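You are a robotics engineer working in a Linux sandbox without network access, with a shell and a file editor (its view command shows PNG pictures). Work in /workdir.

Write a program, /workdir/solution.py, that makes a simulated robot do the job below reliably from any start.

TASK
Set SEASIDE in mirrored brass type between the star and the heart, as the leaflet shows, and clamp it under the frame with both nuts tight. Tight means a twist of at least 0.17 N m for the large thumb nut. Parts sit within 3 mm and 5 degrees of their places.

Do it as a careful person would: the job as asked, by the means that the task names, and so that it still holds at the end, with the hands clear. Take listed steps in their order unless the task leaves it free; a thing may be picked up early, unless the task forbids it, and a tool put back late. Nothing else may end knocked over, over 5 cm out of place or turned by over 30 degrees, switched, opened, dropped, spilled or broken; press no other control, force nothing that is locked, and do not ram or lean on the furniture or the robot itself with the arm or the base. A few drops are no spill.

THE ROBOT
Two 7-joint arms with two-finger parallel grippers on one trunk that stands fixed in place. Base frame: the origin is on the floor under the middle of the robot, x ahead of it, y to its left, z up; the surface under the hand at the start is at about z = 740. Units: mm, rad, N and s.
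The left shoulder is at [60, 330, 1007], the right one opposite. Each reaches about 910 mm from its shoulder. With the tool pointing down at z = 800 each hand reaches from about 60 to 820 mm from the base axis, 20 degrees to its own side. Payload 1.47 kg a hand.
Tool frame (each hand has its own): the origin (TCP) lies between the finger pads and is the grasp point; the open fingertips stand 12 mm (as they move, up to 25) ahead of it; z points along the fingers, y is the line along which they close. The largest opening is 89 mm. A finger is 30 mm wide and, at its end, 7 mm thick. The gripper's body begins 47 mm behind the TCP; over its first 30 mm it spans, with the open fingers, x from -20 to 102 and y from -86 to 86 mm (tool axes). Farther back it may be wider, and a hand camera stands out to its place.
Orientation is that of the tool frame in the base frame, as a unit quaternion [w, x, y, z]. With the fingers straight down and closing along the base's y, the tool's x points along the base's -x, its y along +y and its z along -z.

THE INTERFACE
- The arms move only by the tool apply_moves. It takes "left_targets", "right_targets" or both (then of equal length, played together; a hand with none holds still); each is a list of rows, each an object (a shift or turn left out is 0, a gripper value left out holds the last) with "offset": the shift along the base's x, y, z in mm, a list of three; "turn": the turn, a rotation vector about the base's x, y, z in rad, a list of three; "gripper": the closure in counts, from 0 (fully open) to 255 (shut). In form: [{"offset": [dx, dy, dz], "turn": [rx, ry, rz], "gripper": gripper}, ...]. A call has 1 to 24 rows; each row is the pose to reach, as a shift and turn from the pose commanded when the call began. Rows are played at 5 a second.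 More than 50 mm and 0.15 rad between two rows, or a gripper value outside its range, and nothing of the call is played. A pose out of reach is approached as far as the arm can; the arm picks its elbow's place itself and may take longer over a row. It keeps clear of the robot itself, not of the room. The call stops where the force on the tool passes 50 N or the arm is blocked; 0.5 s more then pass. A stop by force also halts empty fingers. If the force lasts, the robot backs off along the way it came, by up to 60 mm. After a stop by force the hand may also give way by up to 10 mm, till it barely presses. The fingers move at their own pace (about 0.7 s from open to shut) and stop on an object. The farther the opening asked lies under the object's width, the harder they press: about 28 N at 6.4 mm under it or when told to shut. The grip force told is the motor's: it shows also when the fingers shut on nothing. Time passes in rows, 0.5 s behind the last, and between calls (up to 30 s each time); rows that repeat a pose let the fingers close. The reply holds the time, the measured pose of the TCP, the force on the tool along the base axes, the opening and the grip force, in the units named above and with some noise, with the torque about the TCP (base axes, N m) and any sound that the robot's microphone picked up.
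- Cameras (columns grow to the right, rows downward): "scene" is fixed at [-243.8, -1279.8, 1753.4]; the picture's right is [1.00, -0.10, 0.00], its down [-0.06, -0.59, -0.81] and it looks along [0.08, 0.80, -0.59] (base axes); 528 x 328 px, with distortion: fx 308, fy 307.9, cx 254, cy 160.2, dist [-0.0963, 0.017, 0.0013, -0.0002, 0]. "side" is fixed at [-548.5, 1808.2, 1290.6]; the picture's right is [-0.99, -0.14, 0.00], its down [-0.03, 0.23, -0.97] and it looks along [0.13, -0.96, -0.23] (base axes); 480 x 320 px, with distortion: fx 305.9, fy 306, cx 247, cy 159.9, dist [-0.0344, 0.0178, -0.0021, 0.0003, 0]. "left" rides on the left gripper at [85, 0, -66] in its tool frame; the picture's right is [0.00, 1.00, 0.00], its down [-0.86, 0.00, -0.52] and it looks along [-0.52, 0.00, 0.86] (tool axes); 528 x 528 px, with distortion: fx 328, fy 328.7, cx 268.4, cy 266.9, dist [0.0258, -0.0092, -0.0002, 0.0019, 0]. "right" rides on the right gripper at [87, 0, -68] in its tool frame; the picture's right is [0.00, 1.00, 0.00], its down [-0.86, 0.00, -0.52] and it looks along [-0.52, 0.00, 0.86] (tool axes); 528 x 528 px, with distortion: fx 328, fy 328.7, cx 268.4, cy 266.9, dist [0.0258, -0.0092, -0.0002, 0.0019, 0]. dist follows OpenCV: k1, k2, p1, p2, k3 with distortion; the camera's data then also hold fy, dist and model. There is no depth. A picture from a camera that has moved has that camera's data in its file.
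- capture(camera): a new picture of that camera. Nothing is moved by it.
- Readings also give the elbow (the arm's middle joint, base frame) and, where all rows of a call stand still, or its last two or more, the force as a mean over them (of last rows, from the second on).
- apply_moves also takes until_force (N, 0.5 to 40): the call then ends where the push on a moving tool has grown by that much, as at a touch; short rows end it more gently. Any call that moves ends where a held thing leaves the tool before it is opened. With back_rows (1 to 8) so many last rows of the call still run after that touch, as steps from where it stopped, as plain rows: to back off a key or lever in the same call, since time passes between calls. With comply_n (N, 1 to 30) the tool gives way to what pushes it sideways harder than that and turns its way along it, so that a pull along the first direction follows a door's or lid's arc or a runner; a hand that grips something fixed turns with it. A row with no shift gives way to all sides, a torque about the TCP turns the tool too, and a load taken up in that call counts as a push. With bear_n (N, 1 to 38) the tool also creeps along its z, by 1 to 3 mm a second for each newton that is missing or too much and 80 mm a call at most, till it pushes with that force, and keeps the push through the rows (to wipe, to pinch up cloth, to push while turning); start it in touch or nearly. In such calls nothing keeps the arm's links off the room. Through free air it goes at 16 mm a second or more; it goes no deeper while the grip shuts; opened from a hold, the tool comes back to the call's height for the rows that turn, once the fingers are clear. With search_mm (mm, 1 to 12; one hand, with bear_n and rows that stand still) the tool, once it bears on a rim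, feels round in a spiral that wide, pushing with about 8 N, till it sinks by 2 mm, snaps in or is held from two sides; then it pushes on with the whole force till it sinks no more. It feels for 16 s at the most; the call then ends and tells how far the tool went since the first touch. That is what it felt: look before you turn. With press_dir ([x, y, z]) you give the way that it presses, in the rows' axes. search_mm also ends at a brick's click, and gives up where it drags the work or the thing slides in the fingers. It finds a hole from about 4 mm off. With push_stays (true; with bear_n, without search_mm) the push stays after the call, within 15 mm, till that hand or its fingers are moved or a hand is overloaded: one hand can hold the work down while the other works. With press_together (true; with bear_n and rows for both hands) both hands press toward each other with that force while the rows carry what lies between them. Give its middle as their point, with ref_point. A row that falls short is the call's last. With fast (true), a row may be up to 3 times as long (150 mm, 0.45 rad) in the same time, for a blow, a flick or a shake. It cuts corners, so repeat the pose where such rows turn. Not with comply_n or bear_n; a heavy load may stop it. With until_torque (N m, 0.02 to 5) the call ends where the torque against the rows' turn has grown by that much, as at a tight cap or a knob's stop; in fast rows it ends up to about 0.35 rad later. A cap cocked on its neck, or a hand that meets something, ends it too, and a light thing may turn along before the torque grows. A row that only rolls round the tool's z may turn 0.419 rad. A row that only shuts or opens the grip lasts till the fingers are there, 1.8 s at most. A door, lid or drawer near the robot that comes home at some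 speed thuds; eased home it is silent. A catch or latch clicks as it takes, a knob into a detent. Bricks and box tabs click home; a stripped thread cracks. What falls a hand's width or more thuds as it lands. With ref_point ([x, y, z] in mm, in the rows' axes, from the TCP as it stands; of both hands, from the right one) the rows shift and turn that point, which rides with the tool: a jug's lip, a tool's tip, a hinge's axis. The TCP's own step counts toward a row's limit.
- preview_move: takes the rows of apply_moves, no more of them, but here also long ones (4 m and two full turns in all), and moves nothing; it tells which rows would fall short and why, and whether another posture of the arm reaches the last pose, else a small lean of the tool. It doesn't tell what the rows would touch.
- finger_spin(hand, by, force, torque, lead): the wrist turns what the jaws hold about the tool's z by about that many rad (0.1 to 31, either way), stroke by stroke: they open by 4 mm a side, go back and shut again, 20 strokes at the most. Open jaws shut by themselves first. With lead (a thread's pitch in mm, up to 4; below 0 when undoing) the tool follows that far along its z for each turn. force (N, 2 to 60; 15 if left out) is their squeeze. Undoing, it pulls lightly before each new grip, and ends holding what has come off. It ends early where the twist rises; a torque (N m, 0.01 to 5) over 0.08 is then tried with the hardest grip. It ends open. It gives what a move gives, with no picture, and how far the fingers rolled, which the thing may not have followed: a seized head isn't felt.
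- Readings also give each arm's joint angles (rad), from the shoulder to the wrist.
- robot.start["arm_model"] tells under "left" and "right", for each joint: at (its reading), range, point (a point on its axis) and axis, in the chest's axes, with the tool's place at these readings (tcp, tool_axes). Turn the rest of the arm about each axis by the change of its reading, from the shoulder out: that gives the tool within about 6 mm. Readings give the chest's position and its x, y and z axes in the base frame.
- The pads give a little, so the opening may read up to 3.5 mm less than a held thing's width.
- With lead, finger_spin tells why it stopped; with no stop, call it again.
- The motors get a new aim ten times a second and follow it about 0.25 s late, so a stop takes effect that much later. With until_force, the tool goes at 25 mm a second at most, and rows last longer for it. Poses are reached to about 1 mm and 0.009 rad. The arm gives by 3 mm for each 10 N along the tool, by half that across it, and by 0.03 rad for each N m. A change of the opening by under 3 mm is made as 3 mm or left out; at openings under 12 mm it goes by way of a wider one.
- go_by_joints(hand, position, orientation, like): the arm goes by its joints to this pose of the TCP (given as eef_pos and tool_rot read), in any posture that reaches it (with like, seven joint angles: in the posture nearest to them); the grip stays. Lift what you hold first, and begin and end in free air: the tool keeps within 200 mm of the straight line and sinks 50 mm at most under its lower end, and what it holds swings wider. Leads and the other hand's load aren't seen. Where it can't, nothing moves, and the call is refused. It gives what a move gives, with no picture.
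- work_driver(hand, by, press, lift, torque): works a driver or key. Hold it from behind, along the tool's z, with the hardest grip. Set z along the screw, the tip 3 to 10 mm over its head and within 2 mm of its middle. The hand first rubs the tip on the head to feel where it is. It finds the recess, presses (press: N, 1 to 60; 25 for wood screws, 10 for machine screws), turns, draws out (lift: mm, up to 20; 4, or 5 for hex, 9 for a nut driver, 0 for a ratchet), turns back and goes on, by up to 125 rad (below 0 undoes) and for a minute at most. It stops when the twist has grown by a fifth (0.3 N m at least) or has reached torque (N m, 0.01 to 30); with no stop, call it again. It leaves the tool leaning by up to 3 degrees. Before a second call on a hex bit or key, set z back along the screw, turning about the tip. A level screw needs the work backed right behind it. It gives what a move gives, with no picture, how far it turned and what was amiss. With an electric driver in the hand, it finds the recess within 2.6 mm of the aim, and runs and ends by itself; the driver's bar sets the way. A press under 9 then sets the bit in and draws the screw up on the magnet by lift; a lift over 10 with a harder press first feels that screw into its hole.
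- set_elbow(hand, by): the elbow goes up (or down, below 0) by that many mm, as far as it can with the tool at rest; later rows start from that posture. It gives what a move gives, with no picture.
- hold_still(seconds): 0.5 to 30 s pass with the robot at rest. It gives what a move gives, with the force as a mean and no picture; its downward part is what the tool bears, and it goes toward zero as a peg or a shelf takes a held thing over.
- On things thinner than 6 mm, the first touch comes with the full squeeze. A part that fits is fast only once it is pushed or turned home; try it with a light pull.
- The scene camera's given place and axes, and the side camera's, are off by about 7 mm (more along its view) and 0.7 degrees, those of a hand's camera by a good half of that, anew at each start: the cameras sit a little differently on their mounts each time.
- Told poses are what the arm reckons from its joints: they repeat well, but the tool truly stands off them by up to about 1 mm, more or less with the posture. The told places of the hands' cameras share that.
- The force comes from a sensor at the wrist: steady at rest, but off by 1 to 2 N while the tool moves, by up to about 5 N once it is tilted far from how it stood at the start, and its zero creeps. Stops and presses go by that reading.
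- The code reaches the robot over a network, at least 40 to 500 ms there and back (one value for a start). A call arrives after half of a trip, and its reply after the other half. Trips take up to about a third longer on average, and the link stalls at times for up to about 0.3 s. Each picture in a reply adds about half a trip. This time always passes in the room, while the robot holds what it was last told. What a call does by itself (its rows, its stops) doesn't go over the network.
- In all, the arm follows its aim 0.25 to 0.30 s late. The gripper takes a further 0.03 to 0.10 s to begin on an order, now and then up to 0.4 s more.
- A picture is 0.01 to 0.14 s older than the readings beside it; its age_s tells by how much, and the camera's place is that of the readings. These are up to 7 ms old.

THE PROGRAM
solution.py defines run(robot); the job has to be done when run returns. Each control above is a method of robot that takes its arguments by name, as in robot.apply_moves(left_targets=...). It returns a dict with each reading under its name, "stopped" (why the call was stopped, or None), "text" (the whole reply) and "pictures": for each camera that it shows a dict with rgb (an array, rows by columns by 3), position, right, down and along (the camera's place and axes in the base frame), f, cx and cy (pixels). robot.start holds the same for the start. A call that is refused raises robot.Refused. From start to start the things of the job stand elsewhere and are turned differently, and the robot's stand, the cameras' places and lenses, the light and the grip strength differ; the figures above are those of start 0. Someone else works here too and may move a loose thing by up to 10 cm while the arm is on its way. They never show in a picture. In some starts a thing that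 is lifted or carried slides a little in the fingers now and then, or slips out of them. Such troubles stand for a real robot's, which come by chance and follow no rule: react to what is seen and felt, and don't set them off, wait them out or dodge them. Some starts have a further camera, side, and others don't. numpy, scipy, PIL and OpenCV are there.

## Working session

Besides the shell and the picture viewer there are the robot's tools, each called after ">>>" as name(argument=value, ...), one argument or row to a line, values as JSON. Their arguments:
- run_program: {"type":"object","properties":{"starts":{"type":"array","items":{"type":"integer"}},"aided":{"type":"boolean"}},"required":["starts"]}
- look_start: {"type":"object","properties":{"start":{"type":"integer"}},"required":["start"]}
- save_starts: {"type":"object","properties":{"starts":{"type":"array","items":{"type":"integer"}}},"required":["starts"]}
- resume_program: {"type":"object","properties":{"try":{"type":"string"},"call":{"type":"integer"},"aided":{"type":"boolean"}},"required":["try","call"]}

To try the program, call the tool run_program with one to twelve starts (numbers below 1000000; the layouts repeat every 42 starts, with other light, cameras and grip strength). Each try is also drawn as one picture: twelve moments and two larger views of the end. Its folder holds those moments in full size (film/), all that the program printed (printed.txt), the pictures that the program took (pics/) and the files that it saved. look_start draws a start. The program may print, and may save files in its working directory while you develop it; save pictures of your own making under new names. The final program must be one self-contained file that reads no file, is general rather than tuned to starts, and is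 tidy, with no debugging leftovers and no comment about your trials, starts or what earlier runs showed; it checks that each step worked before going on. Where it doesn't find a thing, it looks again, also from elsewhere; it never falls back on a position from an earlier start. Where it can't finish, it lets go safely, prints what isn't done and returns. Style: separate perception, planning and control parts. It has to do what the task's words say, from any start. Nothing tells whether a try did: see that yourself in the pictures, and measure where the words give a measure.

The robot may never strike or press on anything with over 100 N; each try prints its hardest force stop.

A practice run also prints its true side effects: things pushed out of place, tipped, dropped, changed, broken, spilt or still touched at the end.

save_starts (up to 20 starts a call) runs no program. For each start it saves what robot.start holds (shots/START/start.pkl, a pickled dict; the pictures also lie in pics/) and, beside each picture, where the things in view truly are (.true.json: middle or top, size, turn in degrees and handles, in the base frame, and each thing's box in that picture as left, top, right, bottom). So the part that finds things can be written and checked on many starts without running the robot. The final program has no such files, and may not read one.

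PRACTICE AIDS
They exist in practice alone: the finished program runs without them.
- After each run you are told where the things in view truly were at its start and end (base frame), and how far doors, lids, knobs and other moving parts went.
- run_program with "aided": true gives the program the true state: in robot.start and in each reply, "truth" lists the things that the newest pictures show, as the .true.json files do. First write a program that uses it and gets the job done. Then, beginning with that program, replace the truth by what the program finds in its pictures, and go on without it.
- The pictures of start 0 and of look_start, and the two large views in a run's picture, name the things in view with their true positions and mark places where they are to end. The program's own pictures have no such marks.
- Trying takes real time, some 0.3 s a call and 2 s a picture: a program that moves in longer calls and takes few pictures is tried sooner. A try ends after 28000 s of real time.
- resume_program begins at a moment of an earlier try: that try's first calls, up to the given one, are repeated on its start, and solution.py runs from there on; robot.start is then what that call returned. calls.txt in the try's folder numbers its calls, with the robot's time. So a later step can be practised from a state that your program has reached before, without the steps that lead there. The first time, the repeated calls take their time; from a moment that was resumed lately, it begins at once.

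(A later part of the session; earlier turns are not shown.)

View /tmp/m.png

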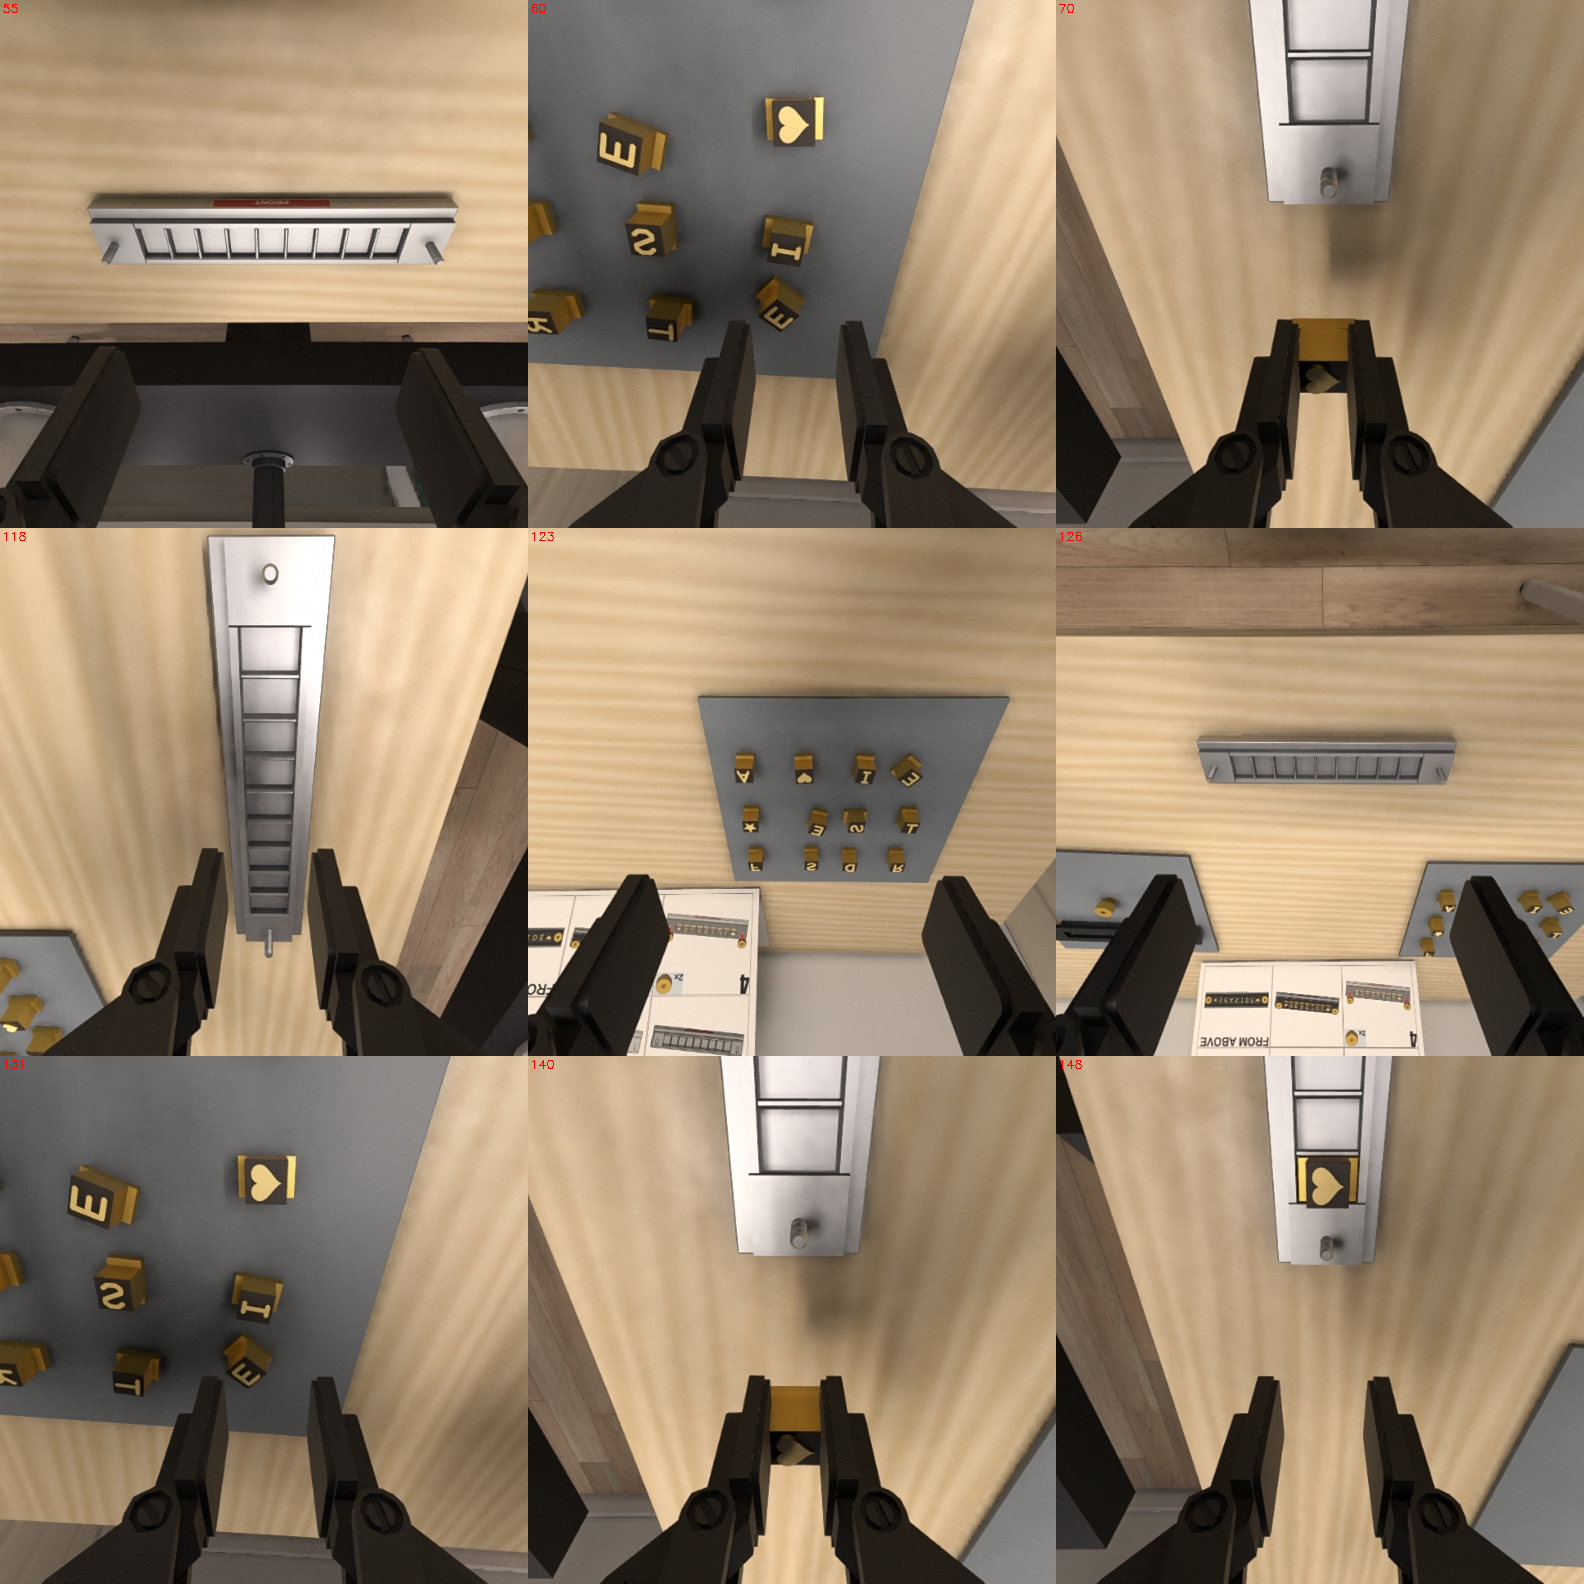

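```bash
cd /workdir/dev; sed -i "/note('lengthwise'/d" src/i_job.py; ./build.sh final; cd ..; awk 'length>120' solution.py | wc -l; grep -nE "truth|open\(['\"]|pickle|note\(|tag\(|debug|TODO" solution.py; python3 -m pyflakes solution.py 2>&1 | head; diff /tmp/final_044.py solution.py; cat dev/src/a_geometry.py
```

```text
1947 ../solution.py
0
python3.13: No module named pyflakes
318a319,321
>     def clearest(self, view, poses):
>         return max(poses, key=lambda pose: self.contrast(view, view.grey, inv(pose) @ view.pose))
> 
673,678c676,681
< def fit_held_frame(view, pose, lengthwise=False):
<     """As fit_part, for a close view.  Its place along its length needs a plain ground behind the window."""
<     def clearest(sides, steps):
<         edges = outline(view, pose, sides)
<         return max((pose @ step for step in steps),
<                    key=lambda pose: edges.contrast(view, view.grey, inv(pose) @ view.pose))
---
> def fit_held_frame(view, pose):
>     """As fit_part, for a close view of the frame's long sides.  Its place along its length stays as it is."""
>     edges = outline(view, pose, FRAME_SIDES[:1])
>     pose = edges.clearest(view, [pose @ shift(z=z) for z in np.arange(-8, 8.1)])
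>     return fit_part(view, view.grey, pose, FRAME_SIDES[:1], (0, 1, 5, 0.01, 0.04, 0.01), 12)
> 
680,685c683,689
<     pose = clearest(FRAME_SIDES[:1], [shift(z=z) for z in np.arange(-8, 8.1)])
<     pose, share, edges = fit_part(view, view.grey, pose, FRAME_SIDES[:1], (0, 1, 5, 0.01, 0.04, 0.01), 12)
<     if lengthwise and share:
<         pose = clearest(FRAME_SIDES[2:], [shift(x) for x in np.arange(-10, 10.1, 0.25)])
<         return fit_part(view, view.grey, pose, FRAME_SIDES, (3, 1, 1, 0.01, 0.01, 0.01), 5)
<     return pose, share, edges
---
> def fit_lengthwise(view, frame):
>     """Moves a held frame along its length to fit the near end of its window, which needs a plain ground behind it."""
>     ends = outline(view, frame, FRAME_SIDES[2:])
>     edges = ends.only(ends.points[:, 0] * placed(inv(frame), view.pose[:3, 3])[0] > 0)
>     frame = edges.clearest(view, [frame @ shift(x) for x in np.arange(-10, 10.1, 0.25)])
>     (x,), _ = edges.fit(view, view.grey, lambda v: inv(frame @ shift(*v)) @ view.pose, 1, (3, 2))
>     return frame @ shift(x)
1761c1765
<         frame, share, _ = fit_held_frame(view, view.tool @ inv(hold), lengthwise)
---
>         frame, share, _ = fit_held_frame(view, view.tool @ inv(hold))
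1764c1768
<         return inv(frame) @ view.tool
---
>         return inv(fit_lengthwise(view, frame) if lengthwise else frame) @ view.tool
"""Sets SEASIDE in mirrored brass type and clamps it under the frame.

The holder is slid to where both hands reach it.  The left hand sets the nine types from
one end of the row to the other, then the right hand lays the frame over them and screws
down the two thumb nuts.  Units are mm, rad and N; poses are 4 x 4 matrices.
"""
from contextlib import suppress
from dataclasses import dataclass, replace
from functools import cached_property, lru_cache

import cv2
import numpy as np
from numpy import pi, radians
from numpy.linalg import inv, norm
from scipy.spatial.transform import Rotation


# ======================================================================================
# Geometry
# ======================================================================================

def shift(x=0.0, y=0.0, z=0.0):
    pose = np.eye(4)
    pose[:3, 3] = x, y, z
    return pose


def turn(x=0.0, y=0.0, z=0.0):
    pose = np.eye(4)
    pose[:3, :3] = cv2.Rodrigues(np.array([x, y, z], float))[0]
    return pose


def nudge(six):
    """A pose from three shifts and a rotation vector."""
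    return shift(*six[:3]) @ turn(*six[3:6])


def level(x, y, z, yaw=0.0):
    return shift(x, y, z) @ turn(z=yaw)


def at_height(pose, z):
    return shift(z=z - pose[2, 3]) @ pose


def placed(pose, points):
    return np.asarray(points, float) @ pose[:3, :3].T + pose[:3, 3]


def yaw_of(pose):
    return np.arctan2(pose[1, 0], pose[0, 0])


def tilt_of(pose):
    return np.arccos(np.clip(pose[2, 2], -1, 1))


def wrap(angle, period=2 * pi):
    return (angle + period / 2) % period - period / 2


def turn_between(first, second):
    """Rotation vector, in base axes, that takes the first pose to the second."""
    return Rotation.from_matrix(second[:3, :3] @ first[:3, :3].T).as_rotvec()


def apart(first, second):
    """Horizontal distance between two poses."""
    return norm(first[:2, 3] - second[:2, 3])


def are_near(first, second, distance, angle):
    return apart(first, second) < distance and norm(turn_between(first, second)) < angle


def sheet(width, height, step):
    """Points of a raster in the xy plane, centred on the origin, x along its columns."""
    def axis(length):
        half = round(length / 2 / step)
        return np.arange(-half, half + 1) * step
    x, y = np.meshgrid(axis(width), axis(height))
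    return np.stack([x, y, np.zeros_like(x)], -1)


def distance_to_lines(lines, points):
    points = points[..., :2]
    nearest = np.full(points.shape[:-1], np.inf)
    for line in lines:
        line = np.array(line, float)
        for a, b in zip(line[:-1], line[1:]):
            share = np.clip((points - a) @ (b - a) / ((b - a) @ (b - a)), 0, 1)
            nearest = np.minimum(nearest, norm(points - a - share[..., None] * (b - a), axis=-1))
    return nearest


DOWN = turn(y=pi)
```

>>> run_program(
  starts=[342,343,344,345,346,347,348,349,350,351,352,353],
)

```text
start 342: the program ran to its end; ended at 714 s after 429 calls; force stops 0; side effects: none; picture: runs/047_start342/film.png
truly, at the start (base frame, mm): type holder middle [708.0, -34.0, 760.0], turned -27.0 degrees; star type middle [712.0, 168.0, 760.0], turned -90.0 degrees; letter s type middle [788.0, 242.0, 760.0], turned 1.0 degrees; letter e type middle [640.0, 348.0, 760.0], turned -82.0 degrees; letter a type middle [640.0, 168.0, 760.0], turned -90.0 degrees; letter s type middle [712.0, 288.0, 760.0], turned 0.0 degrees; letter i type middle [640.0, 288.0, 760.0], turned -96.0 degrees; letter d type middle [784.0, 288.0, 760.0], turned 90.0 degrees; letter e type middle [725.0, 237.0, 760.0], turned 74.0 degrees; heart type middle [640.0, 228.0, 760.0], turned -85.0 degrees; clamp frame middle [749.0, -367.0, 759.0], turned -89.0 degrees; large thumb nut middle [648.0, -298.0, 758.0], turned -89.0 degrees; large thumb nut middle [645.0, -345.0, 758.0], turned -1.0 degrees; type board middle [710.0, 270.0, 744.0], turned -90.0 degrees
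truly, at the end (base frame, mm): type holder middle [402.0, -6.0, 760.0], turned -90.0 degrees; star type middle [401.0, -91.0, 766.0], turned -90.0 degrees; letter s type middle [402.0, -69.0, 766.0], turned 90.0 degrees; letter e type middle [402.0, 57.0, 766.0], turned -90.0 degrees; letter a type middle [401.0, -27.0, 766.0], turned -90.0 degrees; letter s type middle [401.0, -6.0, 766.0], turned -90.0 degrees; letter i type middle [401.0, 15.0, 766.0], turned -91.0 degrees; letter d type middle [402.0, 36.0, 766.0], turned -90.0 degrees; letter e type middle [402.0, -48.0, 766.0], turned -90.0 degrees; heart type middle [402.0, 78.0, 766.0], turned -90.0 degrees; clamp frame middle [402.0, -6.0, 763.0], turned -91.0 degrees; large thumb nut middle [402.0, 106.0, 777.0], turned -30.0 degrees; red tape gun middle [499.0, -678.0, 769.0], turned 0.0 degrees; eyelet tin middle [615.0, -575.0, 755.0], turned -84.0 degrees; clamp board middle [694.0, -368.0, 748.0], turned -89.0 degrees; brown carton left bottom flap middle [388.0, -850.0, 750.0], turned to 0.0 degrees (shut 90.0, open 0.0)
truly, parts that move: brown carton left bottom flap turns from 90 (shut) to 0 (open) degrees: 0 at the start, 0 to 0 on the way, 0 at the end
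SEASIDE is set and clamped.

start 343: the program ran to its end; ended at 761 s after 435 calls; force stops 0; side effects: none; picture: runs/047_start343/film.png
truly, at the start (base frame, mm): type holder middle [664.0, -27.0, 760.0], turned 50.0 degrees; star type middle [662.0, 168.0, 760.0], turned -90.0 degrees; letter s type middle [734.0, 228.0, 760.0], turned 90.0 degrees; letter e type middle [590.0, 348.0, 760.0], turned -82.0 degrees; letter a type middle [590.0, 168.0, 760.0], turned -90.0 degrees; letter s type middle [662.0, 288.0, 760.0], turned 0.0 degrees; letter i type middle [590.0, 288.0, 760.0], turned -96.0 degrees; letter d type middle [734.0, 288.0, 760.0], turned 90.0 degrees; letter e type middle [681.0, 224.0, 760.0], turned -176.0 degrees; heart type middle [602.0, 243.0, 760.0], turned 39.0 degrees; clamp frame middle [708.0, -384.0, 759.0], turned -96.0 degrees; large thumb nut middle [617.0, -304.0, 758.0], turned -96.0 degrees; large thumb nut middle [608.0, -383.0, 758.0], turned -96.0 degrees; clamp board middle [654.0, -378.0, 748.0], turned -96.0 degrees; type board middle [660.0, 270.0, 744.0], turned -90.0 degrees; letter t type middle [662.0, 348.0, 760.0], turned 85.0 degrees
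truly, at the end (base frame, mm): type holder middle [400.0, -5.0, 760.0], turned 90.0 degrees; star type middle [400.0, 79.0, 766.0], turned 90.0 degrees; letter s type middle [400.0, -5.0, 766.0], turned 90.0 degrees; letter e type middle [400.0, 37.0, 766.0], turned 90.0 degrees; letter a type middle [400.0, 16.0, 766.0], turned 90.0 degrees; letter s type middle [400.0, 58.0, 766.0], turned -90.0 degrees; letter i type middle [400.0, -26.0, 766.0], turned -90.0 degrees; letter d type middle [400.0, -47.0, 766.0], turned 90.0 degrees; letter e type middle [400.0, -68.0, 766.0], turned 90.0 degrees; heart type middle [400.0, -89.0, 766.0], turned 90.0 degrees; clamp frame middle [400.0, -5.0, 763.0], turned -90.0 degrees; large thumb nut middle [400.0, 107.0, 777.0], turned -128.0 degrees; red tape gun middle [449.0, -677.0, 769.0], turned 0.0 degrees; eyelet tin middle [565.0, -575.0, 755.0], turned -84.0 degrees; clamp board middle [654.0, -378.0, 748.0], turned -96.0 degrees; letter t type middle [662.0, 348.0, 760.0], turned 85.0 degrees
Trying again to set type 7 (E), because a part slipped out of the left hand.
SEASIDE is set and clamped.

start 344: the program ran to its end; ended at 1000 s after 489 calls; force stops 0; side effects: none; picture: runs/047_start344/film.png
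truly, at the start (base frame, mm): type holder middle [740.0, 73.0, 760.0], turned 49.0 degrees; star type middle [712.0, 268.0, 760.0], turned -90.0 degrees; letter s type middle [784.0, 328.0, 760.0], turned 90.0 degrees; letter e type middle [640.0, 448.0, 760.0], turned -82.0 degrees; letter a type middle [640.0, 268.0, 760.0], turned -90.0 degrees; letter s type middle [712.0, 388.0, 760.0], turned 0.0 degrees; letter i type middle [640.0, 388.0, 760.0], turned -96.0 degrees; letter d type middle [784.0, 388.0, 760.0], turned 90.0 degrees; letter e type middle [712.0, 328.0, 760.0], turned 180.0 degrees; heart type middle [656.0, 331.0, 760.0], turned 114.0 degrees; clamp frame middle [749.0, -271.0, 759.0], turned -84.0 degrees; large thumb nut middle [663.0, -225.0, 758.0], turned 57.0 degrees; large thumb nut middle [650.0, -290.0, 758.0], turned -84.0 degrees; letter t type middle [712.0, 448.0, 760.0], turned 85.0 degrees; type board middle [710.0, 370.0, 744.0], turned -90.0 degrees; clamp board middle [694.0, -276.0, 748.0], turned -84.0 degrees
truly, at the end (base frame, mm): type holder middle [400.0, 5.0, 760.0], turned 90.0 degrees; star type middle [400.0, 90.0, 766.0], turned 91.0 degrees; letter s type middle [400.0, 68.0, 766.0], turned 90.0 degrees; letter e type middle [401.0, -57.0, 766.0], turned 90.0 degrees; letter a type middle [401.0, 26.0, 766.0], turned 90.0 degrees; letter s type middle [401.0, 5.0, 766.0], turned -90.0 degrees; letter i type middle [401.0, -15.0, 766.0], turned -90.0 degrees; letter d type middle [400.0, -37.0, 766.0], turned 90.0 degrees; letter e type middle [401.0, 47.0, 766.0], turned 90.0 degrees; heart type middle [401.0, -79.0, 766.0], turned 90.0 degrees; clamp frame middle [400.0, 4.0, 763.0], turned -90.0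 degrees; large thumb nut middle [400.0, 117.0, 777.0], turned 30.0 degrees; large thumb nut middle [401.0, -107.0, 777.0], turned -110.0 degrees; red tape gun middle [499.0, -578.0, 769.0], turned 0.0 degrees; eyelet tin middle [615.0, -475.0, 755.0], turned -84.0 degrees; brown carton left bottom flap middle [388.0, -750.0, 750.0], turned to 0.0 degrees (shut 90.0, open 0.0)
truly, parts that move: brown carton left bottom flap turns from 90 (shut) to 0 (open) degrees: 0 at the start, 0 to 0 on the way, 0 at the end
Trying again to set type 2 (E), because the left hand missed its grip.
SEASIDE is set and clamped.

start 345: the program ran to its end; ended at 722 s after 417 calls; force stops 0; side effects: none; picture: runs/047_start345/film.png
truly, at the start (base frame, mm): type holder middle [663.0, 8.0, 760.0], turned 133.0 degrees; star type middle [662.0, 218.0, 760.0], turned -90.0 degrees; letter s type middle [734.0, 278.0, 760.0], turned 90.0 degrees; letter e type middle [590.0, 398.0, 760.0], turned -82.0 degrees; letter a type middle [590.0, 218.0, 760.0], turned -90.0 degrees; letter s type middle [662.0, 338.0, 760.0], turned 0.0 degrees; letter i type middle [602.0, 323.0, 760.0], turned -175.0 degrees; letter d type middle [724.0, 335.0, 760.0], turned -145.0 degrees; letter e type middle [662.0, 278.0, 760.0], turned -180.0 degrees; heart type middle [590.0, 278.0, 760.0], turned -85.0 degrees; clamp frame middle [692.0, -273.0, 759.0], turned -90.0 degrees; large thumb nut middle [592.0, -202.0, 758.0], turned -90.0 degrees; large thumb nut middle [592.0, -282.0, 758.0], turned -90.0 degrees; type board middle [660.0, 320.0, 744.0], turned -90.0 degrees; clamp board middle [637.0, -272.0, 748.0], turned -90.0 degrees
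truly, at the end (base frame, mm): type holder middle [399.0, 3.0, 760.0], turned 92.0 degrees; star type middle [397.0, 87.0, 766.0], turned 92.0 degrees; letter s type middle [399.0, 3.0, 766.0], turned 92.0 degrees; letter e type middle [398.0, 45.0, 766.0], turned 92.0 degrees; letter a type middle [399.0, 24.0, 766.0], turned 92.0 degrees; letter s type middle [398.0, 66.0, 766.0], turned -88.0 degrees; letter i type middle [400.0, -18.0, 766.0], turned -88.0 degrees; letter d type middle [401.0, -39.0, 766.0], turned 92.0 degrees; letter e type middle [402.0, -60.0, 766.0], turned 92.0 degrees; heart type middle [402.0, -81.0, 766.0], turned 92.0 degrees; clamp frame middle [400.0, 2.0, 763.0], turned -88.0 degrees; large thumb nut middle [396.0, 115.0, 777.0], turned -121.0 degrees; red tape gun middle [449.0, -627.0, 769.0], turned 0.0 degrees; eyelet tin middle [565.0, -525.0, 755.0], turned -84.0 degrees; letter t type middle [662.0, 398.0, 760.0], turned 85.0 degrees; brown carton left bottom flap middle [338.0, -800.0, 750.0], turned to 0.0 degrees (shut 90.0, open 0.0)
truly, parts that move: brown carton left bottom flap turns from 90 (shut) to 0 (open) degrees: 0 at the start, 0 to 0 on the way, 0 at the end
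SEASIDE is set and clamped.

start 346: the program ran to its end; ended at 714 s after 415 calls; force stops 0; side effects: none; picture: runs/047_start346/film.png
truly, at the start (base frame, mm): type holder middle [557.0, -39.0, 760.0], turned -77.0 degrees; star type middle [593.0, 184.0, 760.0], turned 85.0 degrees; letter s type middle [684.0, 228.0, 760.0], turned 90.0 degrees; letter e type middle [540.0, 348.0, 760.0], turned -82.0 degrees; letter a type middle [540.0, 168.0, 760.0], turned -90.0 degrees; letter s type middle [612.0, 288.0, 760.0], turned 0.0 degrees; letter i type middle [540.0, 288.0, 760.0], turned -96.0 degrees; letter d type middle [677.0, 304.0, 760.0], turned 135.0 degrees; letter e type middle [612.0, 228.0, 760.0], turned -180.0 degrees; heart type middle [540.0, 228.0, 760.0], turned -85.0 degrees; clamp frame middle [665.0, -330.0, 759.0], turned -90.0 degrees; large thumb nut middle [547.0, -257.0, 758.0], turned -53.0 degrees; large thumb nut middle [565.0, -340.0, 758.0], turned -90.0 degrees; letter t type middle [612.0, 348.0, 760.0], turned 85.0 degrees; type board middle [610.0, 270.0, 744.0], turned -90.0 degrees; letter r type middle [684.0, 348.0, 760.0], turned -90.0 degrees
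truly, at the end (base frame, mm): type holder middle [402.0, -9.0, 760.0], turned -91.0 degrees; star type middle [401.0, -93.0, 766.0], turned -91.0 degrees; letter s type middle [402.0, -9.0, 766.0], turned 89.0 degrees; letter e type middle [403.0, 55.0, 766.0], turned -91.0 degrees; letter a type middle [402.0, -30.0, 766.0], turned -91.0 degrees; letter s type middle [402.0, -72.0, 766.0], turned 89.0 degrees; letter i type middle [402.0, 13.0, 766.0], turned -91.0 degrees; letter d type middle [402.0, 33.0, 766.0], turned -91.0 degrees; letter e type middle [401.0, -51.0, 766.0], turned -91.0 degrees; heart type middle [403.0, 75.0, 766.0], turned -90.0 degrees; clamp frame middle [402.0, -9.0, 763.0], turned -90.0 degrees; large thumb nut middle [401.0, -121.0, 777.0], turned -78.0 degrees; large thumb nut middle [403.0, 103.0, 777.0], turned -114.0 degrees; eyelet tin middle [515.0, -575.0, 755.0], turned -84.0 degrees; red tape gun middle [399.0, -678.0, 769.0], turned 0.0 degrees; letter t type middle [612.0, 348.0, 760.0], turned 85.0 degrees
SEASIDE is set and clamped.

start 347: the program ran to its end; ended at 874 s after 484 calls; force stops 0; side effects: none; picture: runs/047_start347/film.png
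truly, at the start (base frame, mm): type holder middle [606.0, -118.0, 760.0], turned 29.0 degrees; star type middle [630.0, 115.0, 760.0], turned -82.0 degrees; letter s type middle [704.0, 172.0, 760.0], turned 76.0 degrees; letter e type middle [540.0, 298.0, 760.0], turned -82.0 degrees; letter a type middle [540.0, 118.0, 760.0], turned -90.0 degrees; letter s type middle [631.0, 244.0, 760.0], turned 110.0 degrees; letter i type middle [540.0, 238.0, 760.0], turned -96.0 degrees; letter d type middle [684.0, 238.0, 760.0], turned 90.0 degrees; letter e type middle [612.0, 178.0, 760.0], turned -180.0 degrees; heart type middle [540.0, 178.0, 760.0], turned -85.0 degrees; clamp frame middle [647.0, -374.0, 759.0], turned -90.0 degrees; large thumb nut middle [548.0, -303.0, 758.0], turned -90.0 degrees; large thumb nut middle [557.0, -377.0, 758.0], turned -138.0 degrees; type board middle [610.0, 220.0, 744.0], turned -90.0 degrees; letter t type middle [612.0, 298.0, 760.0], turned 85.0 degrees; clamp board middle [592.0, -373.0, 748.0], turned -90.0 degrees
truly, at the end (base frame, mm): type holder middle [400.0, -8.0, 760.0], turned 90.0 degrees; star type middle [400.0, 76.0, 766.0], turned 90.0 degrees; letter s type middle [400.0, -8.0, 766.0], turned 90.0 degrees; letter e type middle [400.0, -71.0, 766.0], turned 90.0 degrees; letter a type middle [400.0, 13.0, 766.0], turned 90.0 degrees; letter s type middle [400.0, 55.0, 766.0], turned 90.0 degrees; letter i type middle [400.0, -29.0, 766.0], turned -90.0 degrees; letter d type middle [400.0, -50.0, 766.0], turned 90.0 degrees; letter e type middle [400.0, 34.0, 766.0], turned 90.0 degrees; heart type middle [400.0, -92.0, 766.0], turned 90.0 degrees; clamp frame middle [400.0, -8.0, 763.0], turned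 -90.0 degrees; large thumb nut middle [400.0, -120.0, 777.0], turned -163.0 degrees; eyelet tin middle [515.0, -625.0, 755.0], turned -84.0 degrees; red tape gun middle [399.0, -728.0, 769.0], turned 0.0 degrees; clamp board middle [592.0, -373.0, 748.0], turned -90.0 degrees; letter t type middle [612.0, 298.0, 760.0], turned 85.0 degrees
Trying again to set type 2 (E), because the left hand missed its grip.
Trying again to set type 4 (I), because a part slipped out of the left hand.
Trying again to put on the first nut, because a part slipped out of the right hand.
SEASIDE is set and clamped.

start 348: the program ran to its end; ended at 822 s after 489 calls; force stops 0; side effects: none; picture: runs/047_start348/film.png
truly, at the start (base frame, mm): type holder middle [716.0, 81.0, 760.0], turned 102.0 degrees; star type middle [707.0, 274.0, 760.0], turned -93.0 degrees; letter s type middle [782.0, 330.0, 760.0], turned 87.0 degrees; letter e type middle [644.0, 457.0, 760.0], turned -85.0 degrees; letter a type middle [635.0, 277.0, 760.0], turned -93.0 degrees; letter s type middle [724.0, 384.0, 760.0], turned -156.0 degrees; letter i type middle [641.0, 397.0, 760.0], turned -99.0 degrees; letter d type middle [785.0, 390.0, 760.0], turned 87.0 degrees; letter e type middle [724.0, 339.0, 760.0], turned -54.0 degrees; heart type middle [656.0, 326.0, 760.0], turned -76.0 degrees; clamp frame middle [753.0, -231.0, 759.0], turned -86.0 degrees; large thumb nut middle [648.0, -169.0, 758.0], turned -86.0 degrees; large thumb nut middle [654.0, -249.0, 758.0], turned -86.0 degrees; type board middle [710.0, 376.0, 744.0], turned -93.0 degrees; letter t type middle [716.0, 453.0, 760.0], turned 82.0 degrees; clamp board middle [698.0, -236.0, 748.0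], turned -86.0 degrees
truly, at the end (base frame, mm): type holder middle [400.0, 4.0, 760.0], turned 90.0 degrees; star type middle [400.0, 89.0, 766.0], turned 90.0 degrees; letter s type middle [400.0, 68.0, 766.0], turned 90.0 degrees; letter e type middle [400.0, -59.0, 766.0], turned 90.0 degrees; letter a type middle [400.0, 26.0, 766.0], turned 90.0 degrees; letter s type middle [399.0, 5.0, 766.0], turned -90.0 degrees; letter i type middle [400.0, -17.0, 766.0], turned -90.0 degrees; letter d type middle [400.0, -38.0, 766.0], turned 90.0 degrees; letter e type middle [400.0, 47.0, 766.0], turned 90.0 degrees; heart type middle [400.0, -80.0, 766.0], turned 90.0 degrees; clamp frame middle [400.0, 5.0, 763.0], turned -90.0 degrees; large thumb nut middle [399.0, 116.0, 777.0], turned -111.0 degrees; large thumb nut middle [400.0, -108.0, 777.0], turned -111.0 degrees; red tape gun middle [499.0, -577.0, 769.0], turned 0.0 degrees; eyelet tin middle [615.0, -475.0, 755.0], turned -84.0 degrees; brown carton left bottom flap middle [388.0, -750.0, 750.0], turned to 0.0 degrees (shut 90.0, open 0.0)
truly, parts that move: brown carton left bottom flap turns from 90 (shut) to 0 (open) degrees: 0 at the start, 0 to 0 on the way, 0 at the end
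SEASIDE is set and clamped.

start 349: the program ran to its end; ended at 788 s after 439 calls; force stops 0; side effects: none; picture: runs/047_start349/film.png
truly, at the start (base frame, mm): type holder middle [557.0, -104.0, 760.0], turned -5.0 degrees; star type middle [612.0, 118.0, 760.0], turned -90.0 degrees; letter s type middle [684.0, 178.0, 760.0], turned 90.0 degrees; letter e type middle [540.0, 298.0, 760.0], turned -82.0 degrees; letter a type middle [540.0, 118.0, 760.0], turned -90.0 degrees; letter s type middle [612.0, 238.0, 760.0], turned 0.0 degrees; letter i type middle [540.0, 238.0, 760.0], turned -96.0 degrees; letter d type middle [684.0, 238.0, 760.0], turned 90.0 degrees; letter e type middle [612.0, 178.0, 760.0], turned -180.0 degrees; heart type middle [540.0, 178.0, 760.0], turned -85.0 degrees; clamp frame middle [658.0, -374.0, 759.0], turned -86.0 degrees; large thumb nut middle [554.0, -310.0, 758.0], turned -86.0 degrees; large thumb nut middle [559.0, -390.0, 758.0], turned -86.0 degrees; type board middle [610.0, 220.0, 744.0], turned -90.0 degrees; letter t type middle [612.0, 298.0, 760.0], turned 85.0 degrees; clamp board middle [603.0, -377.0, 748.0], turned -86.0 degrees
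truly, at the end (base frame, mm): type holder middle [400.0, -8.0, 760.0], turned 90.0 degrees; star type middle [400.0, 75.0, 766.0], turned 90.0 degrees; letter s type middle [401.0, -8.0, 766.0], turned 90.0 degrees; letter e type middle [400.0, 34.0, 766.0], turned 90.0 degrees; letter a type middle [400.0, 13.0, 766.0], turned 90.0 degrees; letter s type middle [400.0, 55.0, 766.0], turned -90.0 degrees; letter i type middle [400.0, -30.0, 766.0], turned -90.0 degrees; letter d type middle [401.0, -51.0, 766.0], turned 90.0 degrees; letter e type middle [401.0, -72.0, 766.0], turned 90.0 degrees; heart type middle [401.0, -93.0, 766.0], turned 90.0 degrees; clamp frame middle [401.0, -9.0, 763.0], turned -90.0 degrees; eyelet tin middle [515.0, -625.0, 755.0], turned -84.0 degrees; red tape gun middle [399.0, -728.0, 769.0], turned 0.0 degrees; clamp board middle [603.0, -377.0, 748.0], turned -86.0 degrees; letter t type middle [612.0, 298.0, 760.0], turned 85.0 degrees; type board middle [610.0, 220.0, 744.0], turned -90.0 degrees
Trying again to set type 3 (D), because the left hand missed its grip.
SEASIDE is set and clamped.

start 350: the program ran to its end; ended at 903 s after 496 calls; force stops 0; side effects: none; picture: runs/047_start350/film.png
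truly, at the start (base frame, mm): type holder middle [607.0, 8.0, 760.0], turned -18.0 degrees; star type middle [662.0, 168.0, 760.0], turned -90.0 degrees; letter s type middle [730.0, 247.0, 760.0], turned -86.0 degrees; letter e type middle [590.0, 348.0, 760.0], turned -82.0 degrees; letter a type middle [590.0, 168.0, 760.0], turned -90.0 degrees; letter s type middle [662.0, 288.0, 760.0], turned 0.0 degrees; letter i type middle [590.0, 288.0, 760.0], turned -96.0 degrees; letter d type middle [734.0, 288.0, 760.0], turned 90.0 degrees; letter e type middle [662.0, 228.0, 760.0], turned 180.0 degrees; heart type middle [601.0, 239.0, 760.0], turned 56.0 degrees; clamp frame middle [719.0, -316.0, 756.0], turned -77.0 degrees; large thumb nut middle [598.0, -255.0, 758.0], turned -61.0 degrees; large thumb nut middle [599.0, -325.0, 758.0], turned -99.0 degrees; letter t type middle [662.0, 348.0, 760.0], turned 85.0 degrees; type board middle [660.0, 270.0, 744.0], turned -90.0 degrees; letter r type middle [734.0, 348.0, 760.0], turned -90.0 degrees
truly, at the end (base frame, mm): type holder middle [402.0, -3.0, 760.0], turned -90.0 degrees; star type middle [402.0, -88.0, 766.0], turned -90.0 degrees; letter s type middle [402.0, -66.0, 766.0], turned -90.0 degrees; letter e type middle [402.0, 60.0, 766.0], turned -90.0 degrees; letter a type middle [402.0, -24.0, 766.0], turned -90.0 degrees; letter s type middle [402.0, -3.0, 766.0], turned -90.0 degrees; letter i type middle [402.0, 18.0, 766.0], turned -90.0 degrees; letter d type middle [402.0, 39.0, 766.0], turned -90.0 degrees; letter e type middle [402.0, -45.0, 766.0], turned -90.0 degrees; heart type middle [402.0, 82.0, 766.0], turned -90.0 degrees; clamp frame middle [402.0, -3.0, 763.0],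 turned -90.0 degrees; large thumb nut middle [402.0, -115.0, 777.0], turned -91.0 degrees; large thumb nut middle [402.0, 109.0, 777.0], turned -127.0 degrees; red tape gun middle [449.0, -678.0, 769.0], turned 0.0 degrees; eyelet tin middle [565.0, -575.0, 755.0], turned -84.0 degrees; letter t type middle [662.0, 348.0, 760.0], turned 85.0 degrees
Trying again to set type 1 (heart), because the left hand missed its grip.
SEASIDE is set and clamped.

start 351: the program ran to its end; ended at 813 s after 393 calls; force stops 0; side effects: none; picture: runs/047_start351/film.png
truly, at the start (base frame, mm): type holder middle [713.0, -123.0, 760.0], turned -68.0 degrees; star type middle [712.0, 68.0, 760.0], turned -90.0 degrees; letter s type middle [777.0, 116.0, 760.0], turned -12.0 degrees; letter e type middle [640.0, 248.0, 760.0], turned -82.0 degrees; letter a type middle [640.0, 68.0, 760.0], turned -90.0 degrees; letter s type middle [712.0, 188.0, 760.0], turned 0.0 degrees; letter i type middle [640.0, 188.0, 760.0], turned -96.0 degrees; letter d type middle [768.0, 189.0, 760.0], turned -125.0 degrees; letter e type middle [715.0, 110.0, 760.0], turned -42.0 degrees; heart type middle [640.0, 128.0, 760.0], turned -85.0 degrees; clamp frame middle [768.0, -445.0, 759.0], turned -90.0 degrees; large thumb nut middle [668.0, -374.0, 758.0], turned -90.0 degrees; large thumb nut middle [659.0, -419.0, 758.0], turned -5.0 degrees
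truly, at the end (base frame, mm): type holder middle [713.0, -123.0, 760.0], turned -68.0 degrees; star type middle [712.0, 68.0, 760.0], turned -90.0 degrees; letter s type middle [777.0, 116.0, 760.0], turned -12.0 degrees; letter e type middle [640.0, 248.0, 760.0], turned -82.0 degrees; letter a type middle [640.0, 68.0, 760.0], turned -90.0 degrees; letter s type middle [712.0, 188.0, 760.0], turned 0.0 degrees; letter i type middle [640.0, 188.0, 760.0], turned -96.0 degrees; letter d type middle [768.0, 189.0, 760.0], turned -125.0 degrees; letter e type middle [715.0, 110.0, 760.0], turned -42.0 degrees; heart type middle [640.0, 128.0, 760.0], turned -85.0 degrees; clamp frame middle [768.0, -445.0, 759.0], turned -90.0 degrees; large thumb nut middle [668.0, -374.0, 758.0], turned -90.0 degrees; large thumb nut middle [659.0, -419.0, 758.0], turned -5.0 degrees; eyelet tin middle [615.0, -675.0, 755.0], turned -84.0 degrees; red tape gun middle [499.0, -777.0, 769.0], turned 0.0 degrees; clamp board middle [713.0, -444.0, 748.0], turned -90.0 degrees
Trying again to bring the holder within reach, because the holder is not to be seen.
Trying again to bring the holder within reach, because the holder is not to be seen.
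Trying again to bring the holder within reach, because the holder is not to be seen.
Trying again to bring the holder within reach, because the holder is not to be seen.
Trying again to bring the holder within reach, because the holder is not to be seen.
Trying again to bring the holder within reach, because the holder is not to be seen.
Stopped, because the holder is not to be seen.
Not done: bring the holder within reach; find the front of the holder; set type 1 (heart); set type 2 (E); set type 3 (D); set type 4 (I); set type 5 (S); set type 6 (A); set type 7 (E); set type 8 (S); set type 9 (star); lay the frame; put on the first nut; put on the second nut; screw down the second nut; screw down the first nut; tighten the second nut again; check the finished work; take the hands away

start 352: the program ran to its end; ended at 478 s after 281 calls; force stops 0; side effects: none; picture: runs/047_start352/film.png
truly, at the start (base frame, mm): type holder middle [680.0, -128.0, 760.0], turned 4.0 degrees; star type middle [713.0, 53.0, 760.0], turned -107.0 degrees; letter s type middle [784.0, 128.0, 760.0], turned 90.0 degrees; letter e type middle [640.0, 248.0, 760.0], turned -82.0 degrees; letter a type middle [640.0, 68.0, 760.0], turned -90.0 degrees; letter s type middle [698.0, 187.0, 760.0], turned -180.0 degrees; letter i type middle [640.0, 188.0, 760.0], turned -96.0 degrees; letter d type middle [784.0, 188.0, 760.0], turned 90.0 degrees; letter e type middle [698.0, 146.0, 760.0], turned 3.0 degrees; heart type middle [640.0, 128.0, 760.0], turned -85.0 degrees; clamp frame middle [763.0, -465.0, 759.0], turned -94.0 degrees; large thumb nut middle [668.0, -389.0, 758.0], turned -94.0 degrees; large thumb nut middle [663.0, -468.0, 758.0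], turned -94.0 degrees; clamp board middle [709.0, -461.0, 748.0], turned -94.0 degrees; eyelet tin middle [615.0, -675.0, 755.0], turned -84.0 degrees; type board middle [710.0, 170.0, 744.0], turned -90.0 degrees
truly, at the end (base frame, mm): type holder middle [401.0, -6.0, 760.0], turned 90.0 degrees; star type middle [402.0, 79.0, 766.0], turned 90.0 degrees; letter s type middle [402.0, 57.0, 766.0], turned 89.0 degrees; letter e type middle [401.0, 36.0, 766.0], turned 89.0 degrees; letter a type middle [401.0, 15.0, 766.0], turned 90.0 degrees; letter s type middle [401.0, -6.0, 766.0], turned -90.0 degrees; letter i type middle [401.0, -27.0, 766.0], turned -90.0 degrees; letter d type middle [401.0, -48.0, 766.0], turned 90.0 degrees; letter e type middle [401.0, -69.0, 766.0], turned 90.0 degrees; heart type middle [400.0, -90.0, 766.0], turned 89.0 degrees; clamp frame middle [763.0, -465.0, 759.0], turned -94.0 degrees; large thumb nut middle [668.0, -389.0, 758.0], turned -94.0 degrees; large thumb nut middle [663.0, -468.0, 758.0], turned -94.0 degrees; eyelet tin middle [615.0, -675.0, 755.0], turned -84.0 degrees; red tape gun middle [499.0, -778.0, 769.0], turned 0.0 degrees; clamp board middle [709.0, -461.0, 748.0], turned -94.0 degrees
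Trying again to set type 3 (D), because a part slipped out of the left hand.
Trying again to set type 8 (S), because a part slipped out of the left hand.
Trying again to set type 9 (star), because a part slipped out of the left hand.
Trying again to lay the frame, because no grip has room and is within reach.
Trying again to lay the frame, because no grip has room and is within reach.
Trying again to lay the frame, because no grip has room and is within reach.
Trying again to lay the frame, because no grip has room and is within reach.
Trying again to lay the frame, because no grip has room and is within reach.
Trying again to lay the frame, because no grip has room and is within reach.
Stopped, because no grip has room and is within reach.
Not done: lay the frame; put on the first nut; put on the second nut; screw down the second nut; screw down the first nut; tighten the second nut again; check the finished work; take the hands away

start 353: the program ran to its end; ended at 786 s after 424 calls; force stops 0; side effects: none; picture: runs/047_start353/film.png
truly, at the start (base frame, mm): type holder middle [623.0, 19.0, 760.0], turned 161.0 degrees; star type middle [662.0, 218.0, 760.0], turned -90.0 degrees; letter s type middle [715.0, 276.0, 760.0], turned -4.0 degrees; letter e type middle [590.0, 398.0, 760.0], turned -82.0 degrees; letter a type middle [590.0, 218.0, 760.0], turned -90.0 degrees; letter s type middle [678.0, 348.0, 760.0], turned -99.0 degrees; letter i type middle [590.0, 338.0, 760.0], turned -96.0 degrees; letter d type middle [734.0, 338.0, 760.0], turned 90.0 degrees; letter e type middle [662.0, 278.0, 760.0], turned -180.0 degrees; heart type middle [590.0, 278.0, 760.0], turned -85.0 degrees; clamp frame middle [717.0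, -301.0, 759.0], turned -93.0 degrees; large thumb nut middle [621.0, -227.0, 758.0], turned -93.0 degrees; large thumb nut middle [617.0, -307.0, 758.0], turned -93.0 degrees; clamp board middle [662.0, -299.0, 748.0], turned -93.0 degrees
truly, at the end (base frame, mm): type holder middle [399.0, 1.0, 760.0], turned 94.0 degrees; star type middle [393.0, 85.0, 766.0], turned 94.0 degrees; letter s type middle [394.0, 64.0, 766.0], turned -86.0 degrees; letter e type middle [396.0, 43.0, 766.0], turned 94.0 degrees; letter a type middle [397.0, 22.0, 766.0], turned 94.0 degrees; letter s type middle [399.0, 1.0, 766.0], turned -86.0 degrees; letter i type middle [400.0, -20.0, 766.0], turned -86.0 degrees; letter d type middle [402.0, -41.0, 766.0], turned 94.0 degrees; letter e type middle [404.0, -62.0, 766.0], turned 94.0 degrees; heart type middle [405.0, -83.0, 766.0], turned 94.0 degrees; clamp frame middle [399.0, 1.0, 763.0], turned -86.0 degrees; large thumb nut middle [391.0, 113.0, 777.0], turned -117.0 degrees; red tape gun middle [449.0, -627.0, 769.0], turned 0.0 degrees; eyelet tin middle [565.0, -525.0, 755.0], turned -84.0 degrees; letter t type middle [662.0, 398.0, 760.0], turned 85.0 degrees; brown carton left bottom flap middle [338.0, -800.0, 750.0], turned to 0.0 degrees (shut 90.0, open 0.0)
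truly, parts that move: brown carton left bottom flap turns from 90 (shut) to 0 (open) degrees: 0 at the start, 0 to 0 on the way, 0 at the end; brown carton left wall turns from 90 (shut) to 0 (open) degrees: 2 at the start, 2 to 2 on the way, 2 at the end
SEASIDE is set and clamped.
```

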